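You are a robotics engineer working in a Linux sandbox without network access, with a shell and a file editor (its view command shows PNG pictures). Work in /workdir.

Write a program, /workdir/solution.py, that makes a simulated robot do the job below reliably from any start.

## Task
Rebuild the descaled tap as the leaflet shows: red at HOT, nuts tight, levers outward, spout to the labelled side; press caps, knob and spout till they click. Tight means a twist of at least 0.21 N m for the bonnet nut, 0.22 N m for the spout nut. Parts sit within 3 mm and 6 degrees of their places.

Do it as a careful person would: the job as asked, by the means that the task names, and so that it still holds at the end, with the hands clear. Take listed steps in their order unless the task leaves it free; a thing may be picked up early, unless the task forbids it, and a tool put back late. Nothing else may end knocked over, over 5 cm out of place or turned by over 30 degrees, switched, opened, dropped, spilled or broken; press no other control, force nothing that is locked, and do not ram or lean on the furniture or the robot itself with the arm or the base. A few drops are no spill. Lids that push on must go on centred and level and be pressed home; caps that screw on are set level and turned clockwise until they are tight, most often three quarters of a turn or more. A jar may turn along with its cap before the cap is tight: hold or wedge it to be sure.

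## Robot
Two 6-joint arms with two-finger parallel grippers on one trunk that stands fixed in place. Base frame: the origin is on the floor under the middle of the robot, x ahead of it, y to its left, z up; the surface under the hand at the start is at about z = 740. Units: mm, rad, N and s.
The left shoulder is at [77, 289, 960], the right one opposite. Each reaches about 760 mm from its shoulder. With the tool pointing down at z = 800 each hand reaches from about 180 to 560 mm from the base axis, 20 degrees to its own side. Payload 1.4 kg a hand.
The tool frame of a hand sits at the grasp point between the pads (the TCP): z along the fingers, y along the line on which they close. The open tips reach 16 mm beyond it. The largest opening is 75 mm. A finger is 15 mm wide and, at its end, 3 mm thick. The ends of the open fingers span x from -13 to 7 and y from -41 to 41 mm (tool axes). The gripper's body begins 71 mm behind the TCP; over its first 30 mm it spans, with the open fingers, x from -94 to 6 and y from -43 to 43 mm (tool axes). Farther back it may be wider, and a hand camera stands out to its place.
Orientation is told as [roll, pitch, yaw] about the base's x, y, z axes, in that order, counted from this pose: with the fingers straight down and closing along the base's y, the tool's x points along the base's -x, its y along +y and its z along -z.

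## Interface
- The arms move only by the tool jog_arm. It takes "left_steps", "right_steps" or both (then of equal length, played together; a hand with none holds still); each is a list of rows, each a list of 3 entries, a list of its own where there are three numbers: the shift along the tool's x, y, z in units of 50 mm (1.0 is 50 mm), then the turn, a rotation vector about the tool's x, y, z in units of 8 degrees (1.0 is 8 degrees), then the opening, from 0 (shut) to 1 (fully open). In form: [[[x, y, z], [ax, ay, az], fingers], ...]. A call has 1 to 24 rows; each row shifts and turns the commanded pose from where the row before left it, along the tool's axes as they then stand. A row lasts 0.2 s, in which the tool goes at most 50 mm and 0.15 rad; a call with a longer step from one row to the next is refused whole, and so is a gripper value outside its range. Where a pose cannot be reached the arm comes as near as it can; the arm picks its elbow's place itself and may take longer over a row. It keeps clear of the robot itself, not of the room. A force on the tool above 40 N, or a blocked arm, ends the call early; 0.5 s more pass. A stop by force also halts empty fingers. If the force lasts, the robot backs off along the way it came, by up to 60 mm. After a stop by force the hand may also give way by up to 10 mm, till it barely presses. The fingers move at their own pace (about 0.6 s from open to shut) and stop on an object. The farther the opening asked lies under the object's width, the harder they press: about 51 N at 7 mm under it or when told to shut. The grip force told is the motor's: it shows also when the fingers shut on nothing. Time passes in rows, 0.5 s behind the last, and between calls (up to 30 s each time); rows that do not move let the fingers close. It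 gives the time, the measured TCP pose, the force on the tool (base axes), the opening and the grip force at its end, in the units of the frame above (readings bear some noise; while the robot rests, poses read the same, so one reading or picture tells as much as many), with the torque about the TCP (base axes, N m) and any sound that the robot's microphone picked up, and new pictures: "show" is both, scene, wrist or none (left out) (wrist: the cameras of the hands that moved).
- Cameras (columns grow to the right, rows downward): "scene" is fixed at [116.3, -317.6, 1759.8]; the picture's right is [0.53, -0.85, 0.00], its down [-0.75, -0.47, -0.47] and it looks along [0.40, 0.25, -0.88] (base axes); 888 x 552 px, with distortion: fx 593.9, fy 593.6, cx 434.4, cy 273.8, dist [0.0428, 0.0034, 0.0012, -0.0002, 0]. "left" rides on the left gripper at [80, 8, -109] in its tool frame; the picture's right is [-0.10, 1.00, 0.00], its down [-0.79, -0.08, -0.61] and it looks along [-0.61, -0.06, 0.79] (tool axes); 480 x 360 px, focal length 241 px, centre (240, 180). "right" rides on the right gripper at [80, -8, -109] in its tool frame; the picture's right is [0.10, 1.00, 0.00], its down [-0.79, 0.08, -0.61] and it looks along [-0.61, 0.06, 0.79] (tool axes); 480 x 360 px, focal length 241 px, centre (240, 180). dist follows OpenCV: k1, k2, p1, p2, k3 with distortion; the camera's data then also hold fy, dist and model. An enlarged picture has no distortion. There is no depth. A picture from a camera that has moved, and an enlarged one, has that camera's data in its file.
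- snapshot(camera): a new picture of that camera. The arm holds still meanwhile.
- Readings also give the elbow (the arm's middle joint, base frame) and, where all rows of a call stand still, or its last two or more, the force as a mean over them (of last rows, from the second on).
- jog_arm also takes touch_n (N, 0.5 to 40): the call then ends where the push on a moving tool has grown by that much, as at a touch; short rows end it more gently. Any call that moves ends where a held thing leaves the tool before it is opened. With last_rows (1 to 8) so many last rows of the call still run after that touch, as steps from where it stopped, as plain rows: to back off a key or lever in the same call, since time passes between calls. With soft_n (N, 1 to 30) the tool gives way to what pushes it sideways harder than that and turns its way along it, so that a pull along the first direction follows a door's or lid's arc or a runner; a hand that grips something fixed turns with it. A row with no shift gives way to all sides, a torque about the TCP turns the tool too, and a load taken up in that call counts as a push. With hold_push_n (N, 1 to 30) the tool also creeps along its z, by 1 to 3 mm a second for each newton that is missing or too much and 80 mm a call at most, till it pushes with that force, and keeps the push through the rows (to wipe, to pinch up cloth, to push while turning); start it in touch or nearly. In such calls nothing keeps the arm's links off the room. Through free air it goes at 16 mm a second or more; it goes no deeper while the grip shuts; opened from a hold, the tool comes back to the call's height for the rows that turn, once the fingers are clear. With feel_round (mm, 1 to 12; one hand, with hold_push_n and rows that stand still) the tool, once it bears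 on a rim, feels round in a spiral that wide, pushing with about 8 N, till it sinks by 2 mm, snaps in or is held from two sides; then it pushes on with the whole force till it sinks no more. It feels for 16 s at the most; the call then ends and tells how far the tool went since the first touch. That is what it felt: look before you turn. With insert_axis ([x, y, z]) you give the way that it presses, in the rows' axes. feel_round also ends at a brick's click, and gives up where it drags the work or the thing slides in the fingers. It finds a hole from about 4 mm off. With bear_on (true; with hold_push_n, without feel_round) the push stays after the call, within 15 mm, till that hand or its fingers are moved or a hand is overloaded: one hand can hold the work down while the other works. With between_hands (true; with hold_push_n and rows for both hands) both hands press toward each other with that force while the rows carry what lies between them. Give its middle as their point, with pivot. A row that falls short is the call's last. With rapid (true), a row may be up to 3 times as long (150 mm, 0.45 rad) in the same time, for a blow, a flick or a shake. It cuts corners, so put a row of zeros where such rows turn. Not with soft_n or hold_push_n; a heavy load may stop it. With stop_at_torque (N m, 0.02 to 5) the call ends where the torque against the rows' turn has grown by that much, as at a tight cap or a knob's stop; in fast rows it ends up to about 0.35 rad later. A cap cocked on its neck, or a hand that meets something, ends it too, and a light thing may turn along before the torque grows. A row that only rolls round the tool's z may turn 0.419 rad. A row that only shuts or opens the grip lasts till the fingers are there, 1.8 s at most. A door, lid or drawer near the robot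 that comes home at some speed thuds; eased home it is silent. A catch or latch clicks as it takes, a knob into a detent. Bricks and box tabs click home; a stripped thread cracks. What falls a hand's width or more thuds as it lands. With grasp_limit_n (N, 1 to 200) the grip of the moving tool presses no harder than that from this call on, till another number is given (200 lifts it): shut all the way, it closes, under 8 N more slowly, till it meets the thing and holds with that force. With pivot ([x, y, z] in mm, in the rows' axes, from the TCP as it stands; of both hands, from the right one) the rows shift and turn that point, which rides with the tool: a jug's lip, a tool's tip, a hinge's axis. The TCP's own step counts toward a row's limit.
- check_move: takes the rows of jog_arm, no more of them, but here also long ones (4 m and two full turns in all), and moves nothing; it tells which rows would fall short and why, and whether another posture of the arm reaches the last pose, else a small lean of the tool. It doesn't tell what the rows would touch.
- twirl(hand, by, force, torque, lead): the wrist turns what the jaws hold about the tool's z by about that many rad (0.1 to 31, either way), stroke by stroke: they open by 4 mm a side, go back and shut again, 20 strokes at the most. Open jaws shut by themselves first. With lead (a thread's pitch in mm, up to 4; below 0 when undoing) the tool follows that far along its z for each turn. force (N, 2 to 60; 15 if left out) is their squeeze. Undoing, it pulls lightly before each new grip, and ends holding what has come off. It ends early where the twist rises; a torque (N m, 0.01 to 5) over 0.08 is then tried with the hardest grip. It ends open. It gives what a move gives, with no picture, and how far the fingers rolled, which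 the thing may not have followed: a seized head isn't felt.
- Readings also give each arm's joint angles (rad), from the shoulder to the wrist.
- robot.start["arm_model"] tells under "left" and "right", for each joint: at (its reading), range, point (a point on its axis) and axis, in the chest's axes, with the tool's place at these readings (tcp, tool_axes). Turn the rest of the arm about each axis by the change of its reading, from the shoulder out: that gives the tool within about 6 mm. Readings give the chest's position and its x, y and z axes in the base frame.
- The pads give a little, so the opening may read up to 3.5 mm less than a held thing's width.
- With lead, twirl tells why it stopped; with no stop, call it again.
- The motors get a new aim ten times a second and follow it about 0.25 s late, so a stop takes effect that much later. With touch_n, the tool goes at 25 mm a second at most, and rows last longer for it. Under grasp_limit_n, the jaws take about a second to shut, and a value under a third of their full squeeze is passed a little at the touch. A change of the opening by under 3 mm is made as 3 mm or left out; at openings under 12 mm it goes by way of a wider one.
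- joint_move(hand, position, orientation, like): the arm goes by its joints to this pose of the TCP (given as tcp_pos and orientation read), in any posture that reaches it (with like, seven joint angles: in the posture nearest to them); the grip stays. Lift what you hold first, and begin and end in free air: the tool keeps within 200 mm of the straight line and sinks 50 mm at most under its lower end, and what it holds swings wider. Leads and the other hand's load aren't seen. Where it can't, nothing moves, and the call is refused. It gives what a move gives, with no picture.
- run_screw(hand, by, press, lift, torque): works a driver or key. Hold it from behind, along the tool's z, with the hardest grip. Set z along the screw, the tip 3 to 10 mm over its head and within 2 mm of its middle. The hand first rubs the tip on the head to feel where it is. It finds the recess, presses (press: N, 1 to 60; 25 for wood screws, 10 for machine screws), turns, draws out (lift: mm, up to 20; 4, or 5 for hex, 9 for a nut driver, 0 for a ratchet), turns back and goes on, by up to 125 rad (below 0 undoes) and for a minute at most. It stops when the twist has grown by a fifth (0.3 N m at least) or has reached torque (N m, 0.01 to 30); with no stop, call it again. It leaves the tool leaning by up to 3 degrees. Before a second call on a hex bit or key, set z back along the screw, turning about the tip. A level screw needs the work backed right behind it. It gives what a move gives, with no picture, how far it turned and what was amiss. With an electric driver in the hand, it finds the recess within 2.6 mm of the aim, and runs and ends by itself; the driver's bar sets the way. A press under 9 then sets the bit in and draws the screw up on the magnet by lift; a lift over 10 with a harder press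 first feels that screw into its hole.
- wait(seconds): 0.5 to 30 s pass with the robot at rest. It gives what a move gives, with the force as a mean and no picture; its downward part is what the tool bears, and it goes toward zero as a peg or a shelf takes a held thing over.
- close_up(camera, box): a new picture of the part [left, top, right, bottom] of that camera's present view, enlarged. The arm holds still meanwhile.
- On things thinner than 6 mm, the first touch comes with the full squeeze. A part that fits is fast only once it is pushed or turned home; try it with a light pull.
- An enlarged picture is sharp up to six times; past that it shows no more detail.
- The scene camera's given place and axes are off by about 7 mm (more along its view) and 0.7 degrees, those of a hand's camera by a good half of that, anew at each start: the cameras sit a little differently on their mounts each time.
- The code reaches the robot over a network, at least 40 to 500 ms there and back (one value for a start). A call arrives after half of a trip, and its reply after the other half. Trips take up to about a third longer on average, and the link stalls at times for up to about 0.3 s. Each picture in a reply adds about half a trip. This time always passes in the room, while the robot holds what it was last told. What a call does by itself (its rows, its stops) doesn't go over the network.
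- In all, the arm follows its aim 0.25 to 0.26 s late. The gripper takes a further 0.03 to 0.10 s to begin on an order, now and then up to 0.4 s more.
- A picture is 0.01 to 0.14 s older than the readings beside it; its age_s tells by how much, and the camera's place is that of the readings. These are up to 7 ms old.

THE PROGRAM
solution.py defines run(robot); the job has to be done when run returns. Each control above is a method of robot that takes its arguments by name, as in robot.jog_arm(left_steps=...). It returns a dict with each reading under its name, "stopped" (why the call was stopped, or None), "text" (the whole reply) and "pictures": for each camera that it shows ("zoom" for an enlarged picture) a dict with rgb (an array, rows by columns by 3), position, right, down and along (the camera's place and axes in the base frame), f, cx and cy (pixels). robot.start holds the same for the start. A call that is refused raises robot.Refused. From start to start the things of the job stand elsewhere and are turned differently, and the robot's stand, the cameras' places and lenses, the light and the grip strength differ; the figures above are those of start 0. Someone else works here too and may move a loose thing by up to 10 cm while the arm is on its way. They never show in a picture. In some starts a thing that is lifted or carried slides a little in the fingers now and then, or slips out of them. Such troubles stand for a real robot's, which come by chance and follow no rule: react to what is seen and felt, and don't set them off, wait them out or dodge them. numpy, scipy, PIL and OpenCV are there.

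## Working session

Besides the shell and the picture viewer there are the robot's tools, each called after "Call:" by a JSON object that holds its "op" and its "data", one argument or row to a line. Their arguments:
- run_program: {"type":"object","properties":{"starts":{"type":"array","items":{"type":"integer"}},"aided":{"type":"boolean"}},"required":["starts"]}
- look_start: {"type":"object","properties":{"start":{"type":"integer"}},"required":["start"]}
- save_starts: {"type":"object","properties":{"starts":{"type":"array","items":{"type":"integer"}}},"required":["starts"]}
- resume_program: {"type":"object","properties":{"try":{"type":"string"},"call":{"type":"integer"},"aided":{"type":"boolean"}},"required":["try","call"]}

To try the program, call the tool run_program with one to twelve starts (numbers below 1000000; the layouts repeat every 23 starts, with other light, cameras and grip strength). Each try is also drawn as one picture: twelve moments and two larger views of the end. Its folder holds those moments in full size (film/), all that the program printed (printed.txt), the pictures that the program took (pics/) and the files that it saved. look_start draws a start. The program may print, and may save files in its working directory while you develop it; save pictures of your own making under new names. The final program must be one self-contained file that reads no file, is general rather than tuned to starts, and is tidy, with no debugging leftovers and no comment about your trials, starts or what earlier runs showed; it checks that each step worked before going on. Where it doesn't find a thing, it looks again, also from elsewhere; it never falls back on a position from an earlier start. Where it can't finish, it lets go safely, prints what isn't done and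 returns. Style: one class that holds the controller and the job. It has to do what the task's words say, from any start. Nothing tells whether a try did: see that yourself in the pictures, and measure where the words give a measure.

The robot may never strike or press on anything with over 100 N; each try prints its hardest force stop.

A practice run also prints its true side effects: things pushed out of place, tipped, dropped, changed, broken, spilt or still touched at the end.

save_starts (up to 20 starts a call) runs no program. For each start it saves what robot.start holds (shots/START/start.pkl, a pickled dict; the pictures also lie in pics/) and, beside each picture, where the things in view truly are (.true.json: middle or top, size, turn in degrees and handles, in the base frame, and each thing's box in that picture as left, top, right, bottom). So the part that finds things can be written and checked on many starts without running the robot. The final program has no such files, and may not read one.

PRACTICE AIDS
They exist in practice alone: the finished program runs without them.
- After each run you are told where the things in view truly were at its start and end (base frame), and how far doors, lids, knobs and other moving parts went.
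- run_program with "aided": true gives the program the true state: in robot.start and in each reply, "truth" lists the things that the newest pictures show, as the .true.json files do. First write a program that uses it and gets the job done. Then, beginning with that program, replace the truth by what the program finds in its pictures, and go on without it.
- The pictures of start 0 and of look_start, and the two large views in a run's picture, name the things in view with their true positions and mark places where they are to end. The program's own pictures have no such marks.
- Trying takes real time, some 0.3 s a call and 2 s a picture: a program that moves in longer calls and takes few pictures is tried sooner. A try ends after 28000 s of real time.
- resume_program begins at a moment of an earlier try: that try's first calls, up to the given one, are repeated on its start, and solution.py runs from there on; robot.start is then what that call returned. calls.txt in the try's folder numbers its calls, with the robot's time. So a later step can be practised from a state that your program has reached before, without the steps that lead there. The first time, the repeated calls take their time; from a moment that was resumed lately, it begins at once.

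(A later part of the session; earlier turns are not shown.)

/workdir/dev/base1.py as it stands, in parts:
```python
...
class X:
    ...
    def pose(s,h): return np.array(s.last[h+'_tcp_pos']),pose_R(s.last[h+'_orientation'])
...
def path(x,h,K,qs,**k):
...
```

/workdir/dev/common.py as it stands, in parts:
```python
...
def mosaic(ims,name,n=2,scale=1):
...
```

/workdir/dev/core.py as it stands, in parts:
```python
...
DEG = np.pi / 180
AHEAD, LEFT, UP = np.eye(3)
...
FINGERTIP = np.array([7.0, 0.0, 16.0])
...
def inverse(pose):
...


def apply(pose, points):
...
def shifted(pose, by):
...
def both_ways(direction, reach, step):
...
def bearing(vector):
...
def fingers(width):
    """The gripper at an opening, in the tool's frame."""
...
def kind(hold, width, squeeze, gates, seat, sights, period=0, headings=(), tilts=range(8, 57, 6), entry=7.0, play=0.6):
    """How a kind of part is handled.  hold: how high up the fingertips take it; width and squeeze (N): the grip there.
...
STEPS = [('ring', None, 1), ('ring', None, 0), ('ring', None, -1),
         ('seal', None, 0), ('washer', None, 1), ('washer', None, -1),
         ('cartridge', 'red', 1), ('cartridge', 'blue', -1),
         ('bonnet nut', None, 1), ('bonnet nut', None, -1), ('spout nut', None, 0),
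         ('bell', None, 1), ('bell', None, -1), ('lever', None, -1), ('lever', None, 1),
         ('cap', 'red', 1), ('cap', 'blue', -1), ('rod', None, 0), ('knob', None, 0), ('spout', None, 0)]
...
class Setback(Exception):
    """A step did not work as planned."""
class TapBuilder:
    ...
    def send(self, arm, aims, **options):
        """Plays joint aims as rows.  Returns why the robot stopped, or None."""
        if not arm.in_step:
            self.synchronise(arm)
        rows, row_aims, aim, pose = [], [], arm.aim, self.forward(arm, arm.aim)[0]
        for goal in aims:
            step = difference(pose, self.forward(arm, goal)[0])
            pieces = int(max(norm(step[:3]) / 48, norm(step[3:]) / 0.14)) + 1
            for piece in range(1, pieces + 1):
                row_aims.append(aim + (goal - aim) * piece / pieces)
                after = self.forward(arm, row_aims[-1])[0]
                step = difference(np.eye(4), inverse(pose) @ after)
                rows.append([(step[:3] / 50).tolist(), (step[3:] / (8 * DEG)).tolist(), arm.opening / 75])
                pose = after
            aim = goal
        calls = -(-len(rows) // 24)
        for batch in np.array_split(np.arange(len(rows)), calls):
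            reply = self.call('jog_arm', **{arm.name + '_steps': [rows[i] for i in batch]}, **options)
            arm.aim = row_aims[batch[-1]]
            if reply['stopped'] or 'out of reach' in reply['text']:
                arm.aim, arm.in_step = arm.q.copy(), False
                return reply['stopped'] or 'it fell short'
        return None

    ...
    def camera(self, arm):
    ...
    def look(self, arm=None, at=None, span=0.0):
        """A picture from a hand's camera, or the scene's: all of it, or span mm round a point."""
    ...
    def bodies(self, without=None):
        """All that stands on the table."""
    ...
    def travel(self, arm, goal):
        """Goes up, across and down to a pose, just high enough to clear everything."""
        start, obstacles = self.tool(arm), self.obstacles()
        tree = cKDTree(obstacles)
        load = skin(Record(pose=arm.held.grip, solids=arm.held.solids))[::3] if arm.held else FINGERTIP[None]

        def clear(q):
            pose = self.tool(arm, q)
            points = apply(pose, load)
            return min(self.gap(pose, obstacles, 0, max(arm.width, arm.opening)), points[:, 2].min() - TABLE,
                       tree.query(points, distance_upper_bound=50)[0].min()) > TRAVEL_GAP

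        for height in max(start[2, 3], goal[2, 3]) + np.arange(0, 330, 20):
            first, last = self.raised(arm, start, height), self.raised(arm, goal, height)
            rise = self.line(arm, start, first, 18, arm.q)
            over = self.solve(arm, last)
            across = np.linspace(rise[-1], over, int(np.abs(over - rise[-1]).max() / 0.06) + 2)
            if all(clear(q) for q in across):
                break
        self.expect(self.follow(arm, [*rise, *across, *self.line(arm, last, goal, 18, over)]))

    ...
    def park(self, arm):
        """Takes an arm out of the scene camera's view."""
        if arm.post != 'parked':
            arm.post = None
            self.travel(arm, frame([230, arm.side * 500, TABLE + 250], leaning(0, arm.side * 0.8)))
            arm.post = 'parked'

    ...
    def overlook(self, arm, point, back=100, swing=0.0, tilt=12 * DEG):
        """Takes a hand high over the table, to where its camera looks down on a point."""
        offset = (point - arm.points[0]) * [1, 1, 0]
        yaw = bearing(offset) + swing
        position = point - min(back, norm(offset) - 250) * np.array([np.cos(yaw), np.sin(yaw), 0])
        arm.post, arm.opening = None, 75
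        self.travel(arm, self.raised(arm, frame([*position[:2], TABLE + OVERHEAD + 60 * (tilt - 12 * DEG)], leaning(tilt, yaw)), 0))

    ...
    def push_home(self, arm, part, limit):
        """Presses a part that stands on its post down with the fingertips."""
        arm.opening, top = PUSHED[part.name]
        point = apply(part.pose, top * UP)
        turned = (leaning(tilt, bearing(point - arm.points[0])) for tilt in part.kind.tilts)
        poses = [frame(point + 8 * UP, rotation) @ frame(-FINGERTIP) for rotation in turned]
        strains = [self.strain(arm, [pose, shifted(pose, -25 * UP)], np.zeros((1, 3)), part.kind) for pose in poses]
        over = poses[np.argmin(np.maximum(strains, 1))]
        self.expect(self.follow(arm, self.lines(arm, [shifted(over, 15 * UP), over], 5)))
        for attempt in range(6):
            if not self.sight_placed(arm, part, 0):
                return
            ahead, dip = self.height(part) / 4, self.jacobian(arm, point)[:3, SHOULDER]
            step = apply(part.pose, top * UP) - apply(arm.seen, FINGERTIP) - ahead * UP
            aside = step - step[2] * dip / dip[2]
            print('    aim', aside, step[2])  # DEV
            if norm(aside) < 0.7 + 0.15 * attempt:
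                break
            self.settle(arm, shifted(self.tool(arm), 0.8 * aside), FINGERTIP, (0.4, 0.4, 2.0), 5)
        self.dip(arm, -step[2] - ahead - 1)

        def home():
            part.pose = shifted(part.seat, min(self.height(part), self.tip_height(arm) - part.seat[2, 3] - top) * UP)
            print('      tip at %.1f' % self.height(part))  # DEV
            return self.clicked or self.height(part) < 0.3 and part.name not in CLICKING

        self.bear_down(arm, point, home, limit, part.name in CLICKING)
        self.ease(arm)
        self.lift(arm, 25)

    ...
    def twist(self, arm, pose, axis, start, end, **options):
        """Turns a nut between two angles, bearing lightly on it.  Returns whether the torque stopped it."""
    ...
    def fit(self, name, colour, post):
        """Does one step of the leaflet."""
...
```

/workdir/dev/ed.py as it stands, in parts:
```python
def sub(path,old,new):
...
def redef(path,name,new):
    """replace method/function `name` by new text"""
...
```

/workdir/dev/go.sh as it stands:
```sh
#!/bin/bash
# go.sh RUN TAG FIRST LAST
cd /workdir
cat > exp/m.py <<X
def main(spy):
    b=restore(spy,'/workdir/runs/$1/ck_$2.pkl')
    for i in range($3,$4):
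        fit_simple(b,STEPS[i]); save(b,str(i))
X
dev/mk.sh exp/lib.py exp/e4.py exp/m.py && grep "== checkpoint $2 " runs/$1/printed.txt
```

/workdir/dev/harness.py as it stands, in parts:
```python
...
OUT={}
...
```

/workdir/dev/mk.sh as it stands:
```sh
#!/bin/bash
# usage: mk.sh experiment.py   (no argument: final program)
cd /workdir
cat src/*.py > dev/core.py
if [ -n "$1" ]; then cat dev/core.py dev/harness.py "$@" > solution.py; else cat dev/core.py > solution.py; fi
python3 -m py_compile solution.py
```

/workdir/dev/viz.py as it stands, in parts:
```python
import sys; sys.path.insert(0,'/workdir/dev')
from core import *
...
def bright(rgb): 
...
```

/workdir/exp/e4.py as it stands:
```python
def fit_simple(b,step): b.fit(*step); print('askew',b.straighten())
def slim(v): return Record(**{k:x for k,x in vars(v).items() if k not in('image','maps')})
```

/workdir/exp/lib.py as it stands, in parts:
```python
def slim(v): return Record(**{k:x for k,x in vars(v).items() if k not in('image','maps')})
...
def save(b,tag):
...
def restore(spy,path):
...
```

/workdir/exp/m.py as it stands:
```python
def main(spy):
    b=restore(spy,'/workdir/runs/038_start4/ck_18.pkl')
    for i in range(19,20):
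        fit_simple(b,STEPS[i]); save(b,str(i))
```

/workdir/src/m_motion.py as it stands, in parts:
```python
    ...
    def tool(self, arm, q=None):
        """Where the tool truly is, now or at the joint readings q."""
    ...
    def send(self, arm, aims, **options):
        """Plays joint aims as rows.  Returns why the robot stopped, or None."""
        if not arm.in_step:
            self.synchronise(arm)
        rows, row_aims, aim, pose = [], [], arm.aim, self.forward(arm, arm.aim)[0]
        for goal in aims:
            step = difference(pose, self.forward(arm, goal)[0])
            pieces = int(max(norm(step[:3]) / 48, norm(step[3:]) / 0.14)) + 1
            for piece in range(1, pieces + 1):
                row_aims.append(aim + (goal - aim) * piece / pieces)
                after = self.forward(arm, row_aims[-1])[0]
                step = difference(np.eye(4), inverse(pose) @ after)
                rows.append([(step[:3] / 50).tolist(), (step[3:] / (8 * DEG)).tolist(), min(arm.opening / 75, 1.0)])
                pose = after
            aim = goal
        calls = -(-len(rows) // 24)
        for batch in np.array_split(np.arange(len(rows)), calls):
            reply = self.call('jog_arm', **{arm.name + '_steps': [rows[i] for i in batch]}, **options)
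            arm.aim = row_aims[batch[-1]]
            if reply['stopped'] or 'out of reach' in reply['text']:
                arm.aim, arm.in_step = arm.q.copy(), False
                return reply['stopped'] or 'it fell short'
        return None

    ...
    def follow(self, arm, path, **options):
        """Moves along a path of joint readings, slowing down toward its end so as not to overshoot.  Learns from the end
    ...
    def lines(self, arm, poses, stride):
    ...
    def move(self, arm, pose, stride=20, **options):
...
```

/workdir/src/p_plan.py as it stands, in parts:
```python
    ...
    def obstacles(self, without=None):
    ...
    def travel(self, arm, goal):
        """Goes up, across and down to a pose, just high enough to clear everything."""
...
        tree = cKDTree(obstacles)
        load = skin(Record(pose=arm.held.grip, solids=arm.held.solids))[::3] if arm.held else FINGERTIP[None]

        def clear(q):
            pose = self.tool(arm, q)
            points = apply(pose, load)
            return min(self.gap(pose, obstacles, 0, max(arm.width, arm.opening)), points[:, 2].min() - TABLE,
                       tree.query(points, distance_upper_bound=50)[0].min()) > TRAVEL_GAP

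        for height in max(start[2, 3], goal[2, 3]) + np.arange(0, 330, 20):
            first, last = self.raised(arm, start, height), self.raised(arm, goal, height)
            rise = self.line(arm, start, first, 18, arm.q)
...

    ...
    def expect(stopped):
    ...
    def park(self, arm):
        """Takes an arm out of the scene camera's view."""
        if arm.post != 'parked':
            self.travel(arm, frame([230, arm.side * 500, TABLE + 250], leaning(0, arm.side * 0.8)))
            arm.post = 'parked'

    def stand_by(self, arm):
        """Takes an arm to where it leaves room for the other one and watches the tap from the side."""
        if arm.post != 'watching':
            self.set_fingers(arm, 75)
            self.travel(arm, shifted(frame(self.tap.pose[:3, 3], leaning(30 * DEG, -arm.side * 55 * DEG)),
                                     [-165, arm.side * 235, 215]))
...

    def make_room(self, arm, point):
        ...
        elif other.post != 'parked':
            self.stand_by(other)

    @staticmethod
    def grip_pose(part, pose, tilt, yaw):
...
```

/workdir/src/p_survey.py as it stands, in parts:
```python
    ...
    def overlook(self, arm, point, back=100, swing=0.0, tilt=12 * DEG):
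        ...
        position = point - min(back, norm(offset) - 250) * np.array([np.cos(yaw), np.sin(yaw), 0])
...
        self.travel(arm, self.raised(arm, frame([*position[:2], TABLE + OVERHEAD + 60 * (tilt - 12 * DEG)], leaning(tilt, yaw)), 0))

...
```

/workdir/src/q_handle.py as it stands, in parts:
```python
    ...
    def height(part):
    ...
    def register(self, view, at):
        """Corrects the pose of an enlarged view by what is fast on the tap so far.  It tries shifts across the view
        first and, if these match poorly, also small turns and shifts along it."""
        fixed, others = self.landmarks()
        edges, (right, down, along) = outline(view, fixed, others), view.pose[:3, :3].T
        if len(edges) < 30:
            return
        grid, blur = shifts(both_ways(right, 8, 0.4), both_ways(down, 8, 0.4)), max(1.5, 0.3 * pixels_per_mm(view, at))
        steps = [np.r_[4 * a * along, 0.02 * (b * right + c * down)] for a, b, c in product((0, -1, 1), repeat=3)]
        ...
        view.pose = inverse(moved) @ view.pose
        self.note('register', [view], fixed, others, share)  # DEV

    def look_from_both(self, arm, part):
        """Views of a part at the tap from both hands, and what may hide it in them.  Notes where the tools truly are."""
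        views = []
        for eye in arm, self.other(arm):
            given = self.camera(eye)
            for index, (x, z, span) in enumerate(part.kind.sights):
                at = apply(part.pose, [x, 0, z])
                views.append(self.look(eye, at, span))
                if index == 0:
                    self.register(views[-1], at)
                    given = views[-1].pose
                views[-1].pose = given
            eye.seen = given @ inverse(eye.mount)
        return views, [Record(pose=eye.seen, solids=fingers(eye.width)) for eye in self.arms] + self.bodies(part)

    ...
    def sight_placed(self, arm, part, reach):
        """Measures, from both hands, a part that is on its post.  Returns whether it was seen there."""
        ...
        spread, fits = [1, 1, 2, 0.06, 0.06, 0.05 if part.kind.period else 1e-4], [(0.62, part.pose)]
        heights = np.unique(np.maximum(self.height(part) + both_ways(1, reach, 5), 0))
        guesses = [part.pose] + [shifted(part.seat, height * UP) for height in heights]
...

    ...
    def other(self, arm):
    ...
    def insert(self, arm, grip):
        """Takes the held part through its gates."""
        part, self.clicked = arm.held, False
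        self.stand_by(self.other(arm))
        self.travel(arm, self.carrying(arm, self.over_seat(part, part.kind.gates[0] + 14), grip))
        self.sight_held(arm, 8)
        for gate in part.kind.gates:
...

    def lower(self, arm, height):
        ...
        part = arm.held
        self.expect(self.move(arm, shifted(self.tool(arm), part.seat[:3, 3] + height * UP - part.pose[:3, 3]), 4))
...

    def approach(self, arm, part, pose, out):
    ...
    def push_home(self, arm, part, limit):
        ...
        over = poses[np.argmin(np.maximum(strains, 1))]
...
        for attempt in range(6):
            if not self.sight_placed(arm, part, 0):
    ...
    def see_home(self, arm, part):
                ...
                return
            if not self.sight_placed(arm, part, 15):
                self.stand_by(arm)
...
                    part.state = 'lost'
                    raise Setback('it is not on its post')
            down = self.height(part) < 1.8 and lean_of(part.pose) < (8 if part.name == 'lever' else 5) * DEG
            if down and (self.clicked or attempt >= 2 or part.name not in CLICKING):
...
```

```bash
cd /workdir && python3 - <<'E'
import sys; sys.path.insert(0,'/workdir/dev')
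from ed import *
import re
M='src/m_motion.py'; H='src/q_handle.py'; S='src/q_swing.py'; J='src/r_job.py'; K='src/b_vkinds.py'; P='src/p_plan.py'; V='src/p_survey.py'
sub(M,'arm.opening / 75])','min(arm.opening / 75, 1.0)])')
sub(H,'''height * UP - part.pose[:3, 3]), 4))
''','''height * UP - part.pose[:3, 3]), 4))
        part.pose = shifted(part.pose, (height - self.height(part)) * UP)
''')
sub(H,"heights = np.unique(np.maximum(self.height(part) + both_ways(1, reach, 5), 0))","heights = np.unique(np.maximum(self.height(part) + both_ways(1, reach, 5), 0))")
sub(H,'''            if not self.sight_placed(arm, part, 15):
                part.state = 'lost'
                raise Setback('it is not on its post')
''','''            if not self.sight_placed(arm, part, 15):
                self.stand_by(arm)
                if not self.sight_placed(arm, part, 60):
                    part.state = 'lost'
                    raise Setback('it is not on its post')
''')
sub(H,'''        self.expect(self.follow(arm, self.lines(arm, [shifted(over, 15 * UP), over], 5)))
''','''        self.travel(arm, shifted(over, 15 * UP))
        self.expect(self.move(arm, over, 5))
''')
sub(P,'''        start, obstacles = self.tool(arm), self.obstacles()
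''','''        start, obstacles, arm.post = self.tool(arm), self.obstacles(), None
''')
sub(P,'''        if arm.post != 'parked':
            arm.post = None
''','''        if arm.post != 'parked':
''')
sub(P,'''        if arm.post != 'watching':
            arm.post = None
''','''        if arm.post != 'watching':
''')
sub(P,'''            self.stand_by(other)
        arm.post = None
''','''            self.stand_by(other)
''')
sub(V,"arm.post, arm.opening = None, 75","arm.opening = 75")
sub(V,"                arm.post = None\n","")
sub(H,'''        self.stand_by(self.other(arm))
        arm.post = None
''','''        self.stand_by(self.other(arm))
''')
E
grep -n "\.post" src/*.py; python3 dev/lg.py runs/045_start4 1800:1830 left | cut -c1-200; python3 dev/nv.py runs/045_start4 | tr ' ' '\n' | sed -n 20,45p | tr '\n' ' '; python3 dev/nv.py runs/045_start4 21:33 0.8
```

```text
src/p_plan.py:31:        start, obstacles, arm.post = self.tool(arm), self.obstacles(), None
src/p_plan.py:57:        if arm.post != 'parked':
src/p_plan.py:59:            arm.post = 'parked'
src/p_plan.py:63:        if arm.post != 'watching':
src/p_plan.py:67:            arm.post = 'watching'
src/p_plan.py:74:        elif other.post != 'parked':
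src/r_job.py:95:            elif arm.post is None:
src/r_job.py:146:        for arm in sorted(self.arms, key=lambda arm: arm.post is not None):
1800 jog_ 8 [513.1 -94.2 918.2] [  6.3 -67.5 -71.5] dq None w 18.1 52.7 F [-2  1  1] Tz 0.01
1801 jog_ 2 [513.2 -94.4 917.8] [  6.2 -67.4 -71.5] dq [0 1 0 0 2 0] w 18.1 53.3 F [-2  2  0] Tz 0.0
1806 jog_ 6 [514.7 -95.2 897.7] [  5.9 -67.2 -71.2] dq [  0  42  12 -50   0   0] w 18.1 53.6 F [0 0 1] Tz 0.06
1807 jog_ 1 [514.7 -95.5 898.8] [  6.  -67.3 -71.3] dq [ 0 -1 -2  2  0  0] w 18.1 52.2 F [-2  1 -2] Tz 0.0
1808 jog_ 3 [514.7 -95.8 899.1] [  6.1 -67.3 -71.4] dq [0 0 0 0 0 0] w 34.0 0.1 F [ 0  0 -1] Tz 0.02
1809 jog_ 12 [492.1 -43.9 929.1] [  7.2 -67.4 -72.8] dq [ -70 -212  219    8  -68  -43] w 34.0 0.1 F [ 3 -2 -1] Tz 0.05
1814 join 0 [491.3 -44.1 928. ] [  6.8 -67.3 -72.5] dq [2 0 1 2 0 0] w 34.0 0.1 F [0 0 0] Tz 0.02
1815 jog_ 3 [492.2 -42.3 929.2] [  6.9 -67.4 -72.5] dq [-4 -3  2  2 -2  0] w 34.0 0.0 F [ 2 -2 -1] Tz 0.05
1816 jog_ 13 [469.1  13.4 958. ] [  7.1 -67.3 -72.7] dq [ -94 -210  166   71  -82  -54] w 34.0 0.0 F [ 3 -3  0] Tz 0.07
1817 join 0 [468.8  13.5 957.7] [  6.9 -67.3 -72.5] dq [0 0 0 2 0 0] w 34.0 0.0 F [ 4 -1  0] Tz 0.02
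1818 jog_ 0 [468.6  13.9 957.6] [  6.8 -67.2 -72.4] dq [0 0 0 2 0 0] w 34.0 0.0 F [ 3 -2  0] Tz 0.04
1819 jog_ 0 [468.3  14.1 957.5] [  6.8 -67.2 -72.3] dq [-2 -1  2  0 -2  0] w 34.0 0.1 F [ 2 -1 -1] Tz 0.06
1820 jog_ 22 [ 393.3  234.1 1013.8] [  1.6 -43.8 -15.9] dq [-251 -547   61  794  599  295] w 75.1 0.2 F [0 0 0] Tz -0.02
1826 jog_ 18 [ 388.4  155.5 1009.6] [ -0.8 -41.9   8.9] dq [ 367  182 -173  150  473  628] w 75.1 0.0 F [1 0 2] Tz -0.06
19:r/cap/0.74 20:r/cap/0.87 21:m/spou/0.82 22:m/spou/0.82 23:m/spou/0.82 24:m/spou/0.82 25:r/cap/0.77 26:r/cap/0.85 27:m/spou/0.62 28:m/spou/0.62 29:m/spou/0.62 30:m/spou/0.62 31:m/spou/0.49 32:m/spou/0.49 33:m/spou/0.49 34:m/spou/0.49 35:m/spou/0.49 36:m/spou/0.49 37:m/spou/0.49 38:m/spou/0.49 39:m/spou/0.49 40:m/spou/0.49 41:m/spou/0.49 42:m/spou/0.49 43:m/spou/0.52 44:m/spou/0.52 
```

View /workdir/m1.png

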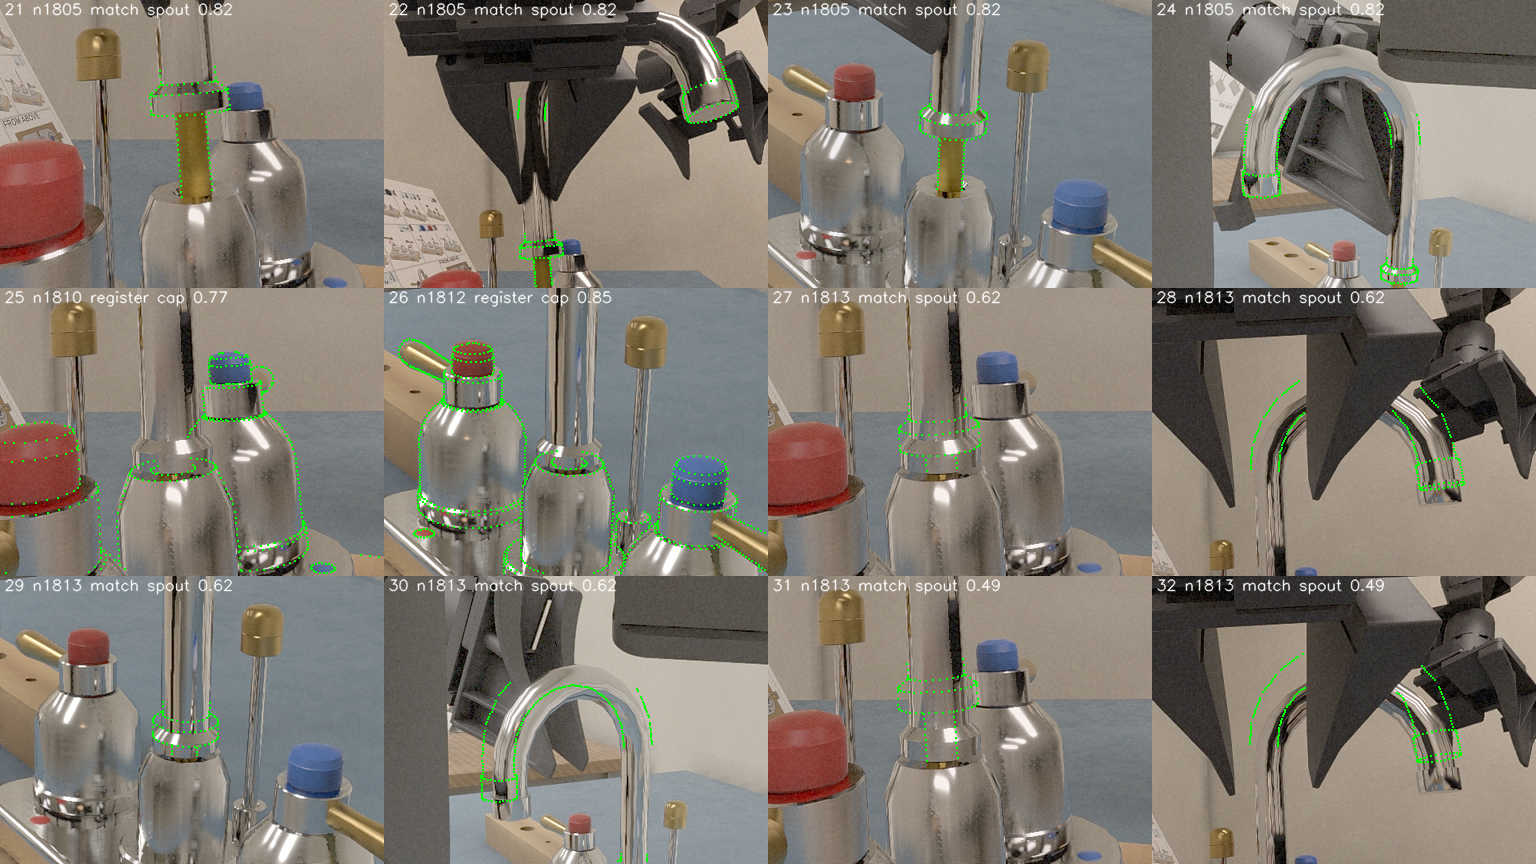

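```bash
cd /workdir && dev/go.sh 038_start4 18 19 20
```

```text
== checkpoint 18 call 1760 t 3157.3
```

Call:
{"op": "resume_program", "data": {
  "try": "038_start4",
  "call": 1760
}}

```text
start 4: the program ran to its end; ended at 3334 s after 94 calls; force stops 0; side effects: none; picture: runs/046_start4/film.png
truly, at the start (base frame, mm): trim ring middle [406.0, -224.0, 744.0], turned -99.0 degrees; trim ring middle [378.0, -322.0, 744.0], turned -89.0 degrees; trim ring middle [421.0, -468.0, 744.0], turned -68.0 degrees; seat washer middle [407.0, 106.0, 745.0], turned -110.0 degrees; red cartridge middle [585.0, 220.0, 791.0], turned -90.0 degrees; valve bell middle [456.0, -318.0, 761.0], turned -94.0 degrees; tap lever middle [654.0, -234.0, 746.0], turned -107.0 degrees; seat washer middle [395.0, 159.0, 745.0], turned -57.0 degrees; blue cartridge middle [585.0, 275.0, 791.0], turned -90.0 degrees; valve bell middle [466.0, -394.0, 761.0], turned -99.0 degrees; tap lever middle [647.0, -447.0, 746.0], turned -127.0 degrees; spout seal middle [421.0, 46.0, 745.0], turned -59.0 degrees; lift rod middle [585.0, 165.0, 785.0], turned -90.0 degrees; bonnet nut middle [490.0, 169.0, 747.0], turned -106.0 degrees; red index cap middle [553.0, -404.0, 746.0], turned -92.0 degrees; bonnet nut middle [437.0, 271.0, 747.0], turned -120.0 degrees
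truly, at the end (base frame, mm): trim ring middle [519.0, -101.0, 794.0], turned -101.0 degrees; trim ring middle [519.0, -24.0, 794.0], turned -54.0 degrees; trim ring middle [520.0, -176.0, 794.0], turned -29.0 degrees; valve bell middle [519.0, -24.0, 819.0], turned -58.0 degrees; tap lever middle [521.0, -202.0, 846.0], turned -88.0 degrees; valve bell middle [519.0, -176.0, 819.0], turned -70.0 degrees; tap lever middle [520.0, 2.0, 846.0], turned 90.0 degrees; lift rod middle [553.0, -101.0, 835.0], turned -89.0 degrees; red index cap middle [520.0, -24.0, 860.0], turned -49.0 degrees; blue index cap middle [520.0, -176.0, 860.0], turned -48.0 degrees; spout nut middle [520.0, -100.0, 818.0], turned -36.0 degrees; swan neck spout middle [473.0, -103.0, 894.0], turned -87.0 degrees; rod knob middle [553.0, -101.0, 882.0], turned -68.0 degrees
    spout [  0.3  -80.44   5.49] 0.82
    bow 0.43 -178.3
## spout left  tilt 68 yaw -63 -65 call 1768
    take 1 [579.19 112.91 743.91] [-28.44  53.05  25.18   0.28   0.67   0.69]
    take 0.35 [577.89 112.13 744.04] [-9.87 19.25  7.07  0.24  0.39  0.04]
    take 0.07 [577.4  111.87 744.05] [ 0.1   3.27  1.95  0.05 -0.15 -0.15]
    settled [ 0.3   0.49  0.54  1.11 -0.39 -0.05]
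    width 18.1 52.8
    held cam [-5.44 -0.79 -0.2 ] grip change [ 1.72 -3.42  0.6  -0.02  0.4   0.01] [0.75]
    line_up 98 h 14.7 [  2.67   5.91 -10.74  -0.17  -0.12   1.09]
    held cam [-4.76 -2.26 -2.44] grip change [-0.57  1.13  0.29 -1.27 -0.33  0.09] [0.72 0.66]
    line_up 98 h 2.1 [ 0.61  0.95 -0.    1.37  0.04  1.23]
      dip lead 27 left 1.7 [-1.1  0.6  0.3]
    held cam [-3.27 -3.87 -1.25] grip change [-0.27  0.85  0.01 -0.03 -0.41  0.07] [0.79]
    gate 98 at -7.9 [-0.69 -0.72  0.   -0.93  0.59 -0.  ]
    placed [ 0.02  0.04  1.21  0.1  -0.31  0.  ] [0.69 0.87]
    bow 0.71 -174.1
    approach 0.4 [  4.6   -0.28 -33.19   0.37  -1.35  -0.34]
    approach 0 [ -1.23  -0.25 -27.57   0.3    0.45  -0.98]
    approach 0 [ 3.74  0.53 -3.8   0.34  0.13  1.09]
    width 18.1 [ 3.63  0.47  3.11 -0.87  0.51 -0.05]
    bear 2 [-2.7 -1.6  3.2]
    bear 5 [-3.6 -1.6  4.1]
    bear 8 [-0.9  0.5  8.8]
   [1838] jog_arm  ['heard: snap']
    bear 11 [-0.3 -0.1  9.6]
    placed [ 0.22 -0.02 -0.13 -0.   -0.02 -0.  ] [0.94]
    bow 0.64 -175.1
    placed [-0.03 -0.15  0.7  -2.22  0.31 -0.76] [0.92]
    straight? lever True [-0.61  0.07  0.  ]
    placed [-0.21  0.48  0.22  2.37  0.85  2.62] [0.93]
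    straight? lever True [-1.98 -0.46  0.  ]
    placed [ 0.12 -0.58 -0.11  1.18  0.3   0.  ] [0.99]
    straight? knob True [-0.14  0.66  0.  ]
askew []
== checkpoint 19 call 1854 t 3323.0
calls 1854 sim t 3323.0 real 155 cpu 32
```

```bash
cd /workdir && ls runs/046_start4/pics | grep png | tail -42 | tr '\n' ' '; python3 - <<'E'
import sys; sys.path.insert(0,'/workdir/dev')
from viz import *
fs=sorted(glob.glob('/workdir/runs/046_start4/pics/*.png'))
fs=fs[-22:-6]
ims=[]
for f in fs:
    im=bright(cv2.imread(f)[::-1,::-1,::-1].copy()); im=cv2.resize(im,(384,288)); cv2.putText(im,f.split('/')[-1],(4,14),0,.5,(255,255,255),1); ims.append(im)
mosaic(ims,'m1.png',4)
E
```

```text
1860_zoom.png 1864_zoom.png 1866_zoom.png 1868_zoom.png 1878_zoom.png 1879_zoom.png 1880_zoom.png 1881_zoom.png 1885_zoom.png 1886_zoom.png 1887_zoom.png 1888_zoom.png 1890_zoom.png 1891_zoom.png 1892_zoom.png 1893_zoom.png 1898_zoom.png 1899_zoom.png 1900_zoom.png 1901_zoom.png 1907_zoom.png 1908_zoom.png 1909_zoom.png 1910_zoom.png 1912_zoom.png 1913_zoom.png 1914_zoom.png 1915_zoom.png 1917_zoom.png 1918_zoom.png 1919_zoom.png 1920_zoom.png 1937_zoom.png 1938_zoom.png 1940_zoom.png 1941_zoom.png 1942_zoom.png 1943_zoom.png 1944_zoom.png 1945_zoom.png 1946_zoom.png 1947_zoom.png 
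```

View /workdir/m1.png

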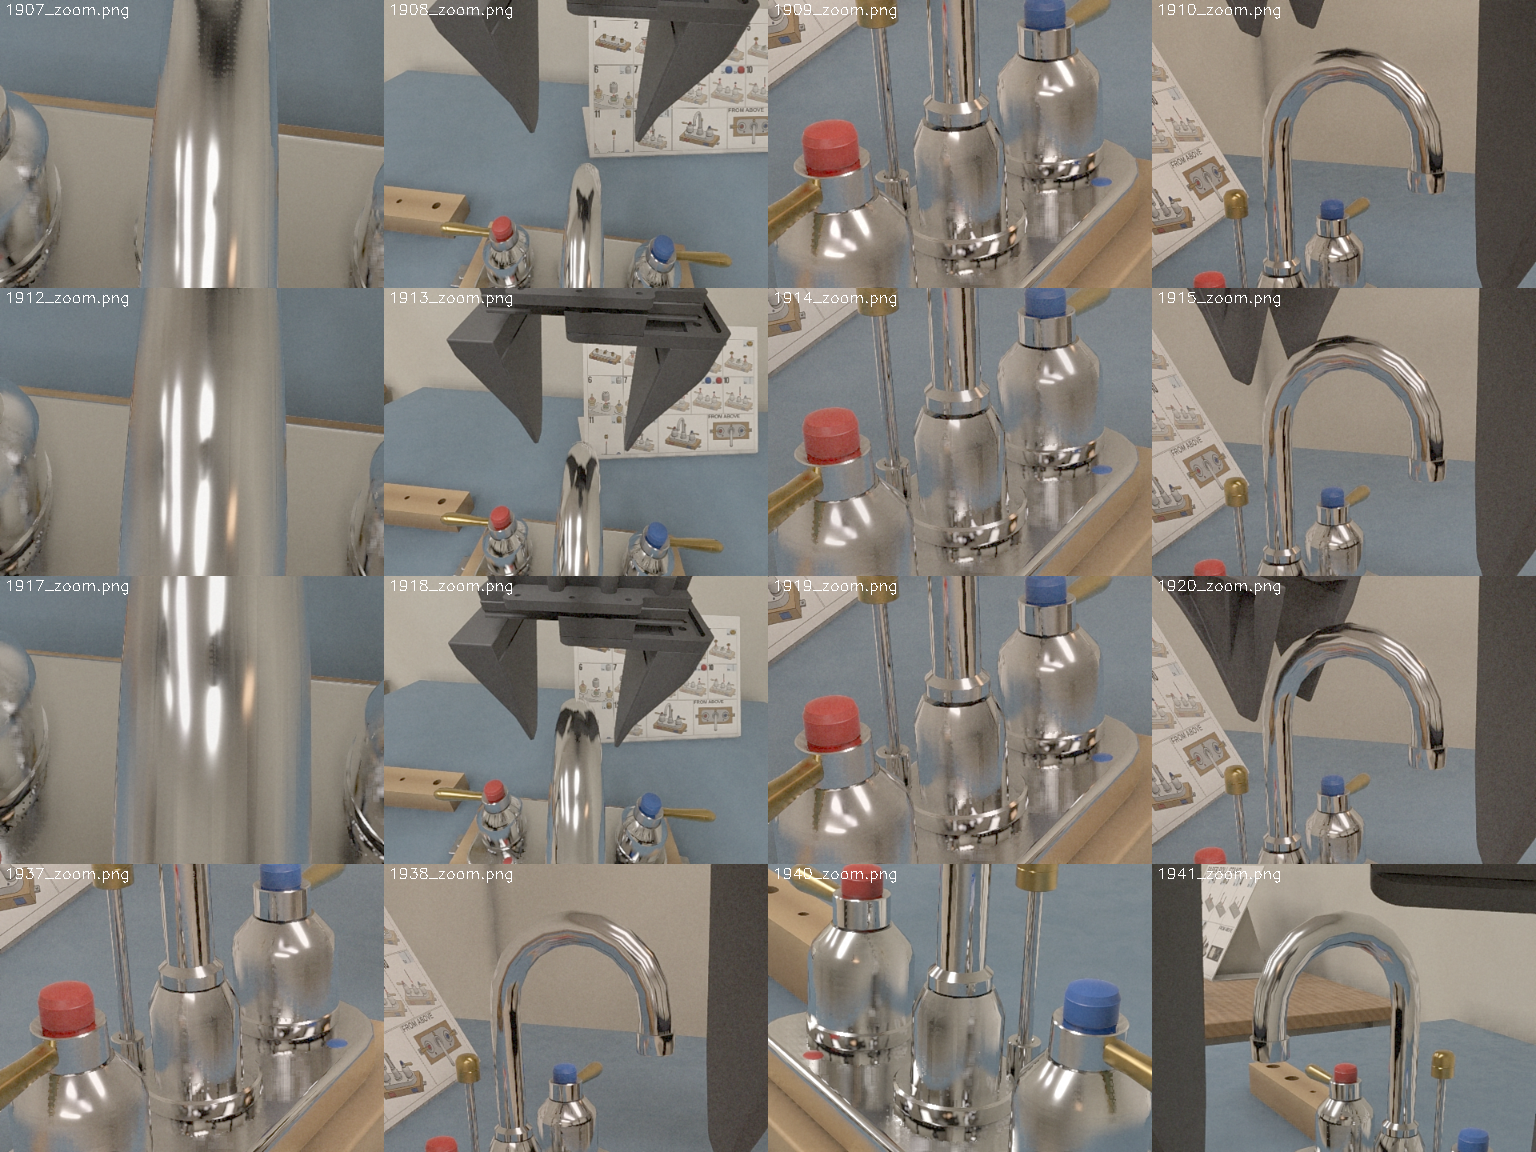

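```bash
cd /workdir && python3 - <<'E'
import sys; sys.path.insert(0,'/workdir/dev')
from ed import *
H='src/q_handle.py'
redef(H,'look_from_both','''    def look_from_both(self, arm, part):
        """Views of a part at the tap from both hands, and what may hide it in them.  Notes where the tools truly are."""
        views = []
        for eye in arm, self.other(arm):
            given, registered = self.camera(eye), False
            for x, z, span in part.kind.sights:
                at = apply(part.pose, [x, 0, z])
                views.append(self.look(eye, at, span))
                if not registered:
                    registered, given = self.register(views[-1], at), views[-1].pose
                views[-1].pose = given
            eye.seen = given @ inverse(eye.mount)
        return views, [Record(pose=eye.seen, solids=fingers(eye.width)) for eye in self.arms] + self.bodies(part)
''')
sub(H,'''        if len(edges) < 30:
            return
''','''        if len(edges) < 100:
            return False
''')
sub(H,'''        self.note('register', [view], fixed, others, share)  # DEV
''','''        self.note('register', [view], fixed, others, share)  # DEV
        return True
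''')
sub(H,'''first and, if these match poorly, also small turns and shifts along it."""''','''first and, if these match poorly, also small turns and shifts along it.  Returns whether enough was in view."""''')
E
python3 - <<'E'
import sys; sys.path.insert(0,'/workdir/dev')
from viz import *
for run in '030 033 034 036 037 038 046'.split():
    L=pickle.load(open('runs/%s_start4/log.pkl'%run,'rb')); c=[len(n['edges']) for n in L['out']['notes'] if n['tag']=='register']; print(run,sorted(c)[:12])
E
cat > exp/m.py <<'X'
def main(spy):
    b=restore(spy,'/workdir/runs/038_start4/ck_18.pkl'); D=OUT['bow']=[]
    plain=b.bear_down
    def bear(arm,point,*a):
        part=b.parts[-1]
        for d in (None,3,3,-2,-5,-3,2,1.5,1):
            if d: b.twist(arm,b.tool(arm),point,0,d*DEG)
            views,others=b.look_from_both(arm,part)
            tr=[x for x in spy.log[-1]['reply']['truth'] if 'swan' in x['name']]
            print('   truth',d,[(x['centre'],x['yaw'],x['tilt']) for x in tr],'tool',round(bearing(arm.seen[:3,1])/DEG,2),apply(arm.seen,FINGERTIP)-point)
            D.append(dict(n=spy.n,views=[slim(v) for v in views],truth=tr,pose=part.pose.copy(),seat=part.seat,seen=[(e.seen.copy(),e.width) for e in b.arms],tools=[b.tool(e) for e in b.arms]))
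        return plain(arm,point,*a)
    b.bear_down=bear
    b.fit(*STEPS[19]); save(b,'19')
X
dev/mk.sh exp/lib.py exp/e4.py exp/m.py
```

```text
030 [89, 89, 148, 148, 152, 152, 170, 172, 204, 232, 237, 239]
033 [149, 157, 158, 207, 215, 224, 233, 238, 241, 246, 246, 249]
034 [136, 145, 146, 147, 159, 198, 203, 210, 211, 212, 217, 218]
036 [127, 140, 148, 151, 159, 159, 162, 163, 198, 199, 201, 202]
037 [30, 35, 35, 36, 42, 44, 58, 60, 61, 185, 186, 187]
038 [124, 183, 229, 229, 231, 239, 251, 254, 262, 263, 271, 281]
046 [151, 216, 227, 255, 339, 400, 456, 463, 484, 495, 502, 527]
```

Call:
{"op": "resume_program", "data": {
  "try": "038_start4",
  "call": 1760,
  "aided": true
}}

```text
start 4: the program ran to its end; ended at 3371 s after 144 calls; force stops 0; side effects: none; picture: runs/047_start4/film.png
truly, at the start (base frame, mm): trim ring middle [406.0, -224.0, 744.0], turned -99.0 degrees; trim ring middle [378.0, -322.0, 744.0], turned -89.0 degrees; trim ring middle [421.0, -468.0, 744.0], turned -68.0 degrees; seat washer middle [407.0, 106.0, 745.0], turned -110.0 degrees; red cartridge middle [585.0, 220.0, 791.0], turned -90.0 degrees; valve bell middle [456.0, -318.0, 761.0], turned -94.0 degrees; tap lever middle [654.0, -234.0, 746.0], turned -107.0 degrees; seat washer middle [395.0, 159.0, 745.0], turned -57.0 degrees; blue cartridge middle [585.0, 275.0, 791.0], turned -90.0 degrees; valve bell middle [466.0, -394.0, 761.0], turned -99.0 degrees; tap lever middle [647.0, -447.0, 746.0], turned -127.0 degrees; spout seal middle [421.0, 46.0, 745.0], turned -59.0 degrees; lift rod middle [585.0, 165.0, 785.0], turned -90.0 degrees; bonnet nut middle [490.0, 169.0, 747.0], turned -106.0 degrees; red index cap middle [553.0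, -404.0, 746.0], turned -92.0 degrees; bonnet nut middle [437.0, 271.0, 747.0], turned -120.0 degrees
truly, at the end (base frame, mm): trim ring middle [519.0, -101.0, 794.0], turned -101.0 degrees; trim ring middle [519.0, -24.0, 794.0], turned -54.0 degrees; trim ring middle [520.0, -176.0, 794.0], turned -29.0 degrees; valve bell middle [519.0, -24.0, 819.0], turned -58.0 degrees; tap lever middle [521.0, -202.0, 846.0], turned -88.0 degrees; valve bell middle [519.0, -176.0, 819.0], turned -70.0 degrees; tap lever middle [520.0, 2.0, 846.0], turned 90.0 degrees; lift rod middle [553.0, -101.0, 835.0], turned -89.0 degrees; red index cap middle [520.0, -24.0, 860.0], turned -49.0 degrees; blue index cap middle [520.0, -176.0, 860.0], turned -48.0 degrees; spout nut middle [520.0, -100.0, 818.0], turned -36.0 degrees; swan neck spout middle [473.0, -102.0, 894.0], turned -88.0 degrees; rod knob middle [553.0, -101.0, 882.0], turned -68.0 degrees
1.06  0.77]
    held cam [-3.64 -0.42 -2.29] grip change [ 0.19 -0.72 -0.04 -0.18  0.17  0.01] [0.69 0.65]
    line_up 98 h 5.7 [-0.44 -1.42 -0.   -0.5   0.65  0.31]
    held cam [-3.54 -0.97 -2.44] grip change [-0.18 -0.06  0.19 -0.36  0.34  0.  ] [0.72]
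    line_up 98 h 5.4 [ 0.01  0.52 -0.    0.19  0.26  0.8 ]
      dip lead 27 left 1.3 [-1.2  0.4 -1.3]
    held cam [-2.71 -0.96 -1.21] grip change [ 0.26 -0.34 -0.28  0.1  -0.91 -0.08] [0.79]
    gate 98 at -8.3 [-0.53 -0.24  0.    0.6   0.16 -0.  ]
    placed [-0.18 -0.12  1.24  0.06 -0.27  0.  ] [0.83 0.83 0.58 0.48 0.44]
    bow 0.71 -167.1
    approach 0.4 [  6.61   1.88 -30.45   0.28  -1.59  -0.35]
    approach 0 [ -0.54  -0.55 -29.8    0.79  -0.71   0.34]
    approach 0 [-0.08  1.06  0.69  0.2   0.79 -0.45]
    width 18.1 [ 2.35  0.2   4.04  0.2  -0.96 -0.15]
   truth None [([471.0, -102.0, 894.0], -87.0, 2)] tool 89.56 [-4.89  2.54 -1.12]
    twist 0 3 0.04 18.1 
   truth 3 [([471.0, -99.0, 894.0], -91.0, 1)] tool 87.21 [-3.37  2.01  0.9 ]
    twist 0 3 0.0 18.1 
   truth 3 [([472.0, -96.0, 894.0], -94.0, 1)] tool 84.4 [-1.25  2.89 -1.91]
    twist 0 -2 -0.06 18.1 
   truth -2 [([472.0, -98.0, 894.0], -91.0, 1)] tool 86.33 [-3.32  2.61  0.97]
    twist 0 -5 -0.02 18.1 
   truth -5 [([472.0, -102.0, 894.0], -86.0, 1)] tool 90.9 [-2.    3.88 -3.73]
    twist 0 -3 -0.07 18.1 
   truth -3 [([471.0, -105.0, 894.0], -83.0, 2)] tool 94.41 [-6.34  2.88  0.22]
    twist 0 2 0.07 18.1 
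   truth 2 [([472.0, -103.0, 894.0], -85.0, 1)] tool 92.35 [-1.51  4.16 -3.5 ]
    twist 0 2 0.05 18.1 
   truth 1.5 [([472.0, -102.0, 894.0], -87.0, 1)] tool 91.34 [-1.89  3.   -1.26]
    twist 0 1 0.04 18.1 
   truth 1 [([472.0, -101.0, 894.0], -88.0, 1)] tool 89.83 [-0.68  2.94 -4.22]
    bear 2 [-4.  -1.8  2. ]
    bear 5 [-2.1 -1.   5.1]
    bear 8 [-0.4  0.4 10.9]
   [1894] jog_arm  ['heard: snap']
    bear 11 [-1.7 -1.   9.7]
    placed [ 0.25 -0.1  -0.19 -0.02  0.06 -0.  ] [0.92]
    bow 0.63 -177.1
Traceback (most recent call last):
  File "solution.py", line 1996, in run
    try: main(spy)
         ~~~~^^^^^
  File "solution.py", line 2042, in main
    b.fit(*STEPS[19]); save(b,'19')
                       ~~~~^^^^^^^^
  File "solution.py", line 2012, in save
    pickle.dump(st,open('ck_%s.pkl'%tag,'wb')); print('== checkpoint',tag,'call',b.robot.n,'t',b.robot.last['t'])
    ~~~~~~~~~~~^^^^^^^^^^^^^^^^^^^^^^^^^^^^^^^
AttributeError: Can't get local object 'main.<locals>.bear'
calls 1904 sim t 3368.9 real 200 cpu 39
```

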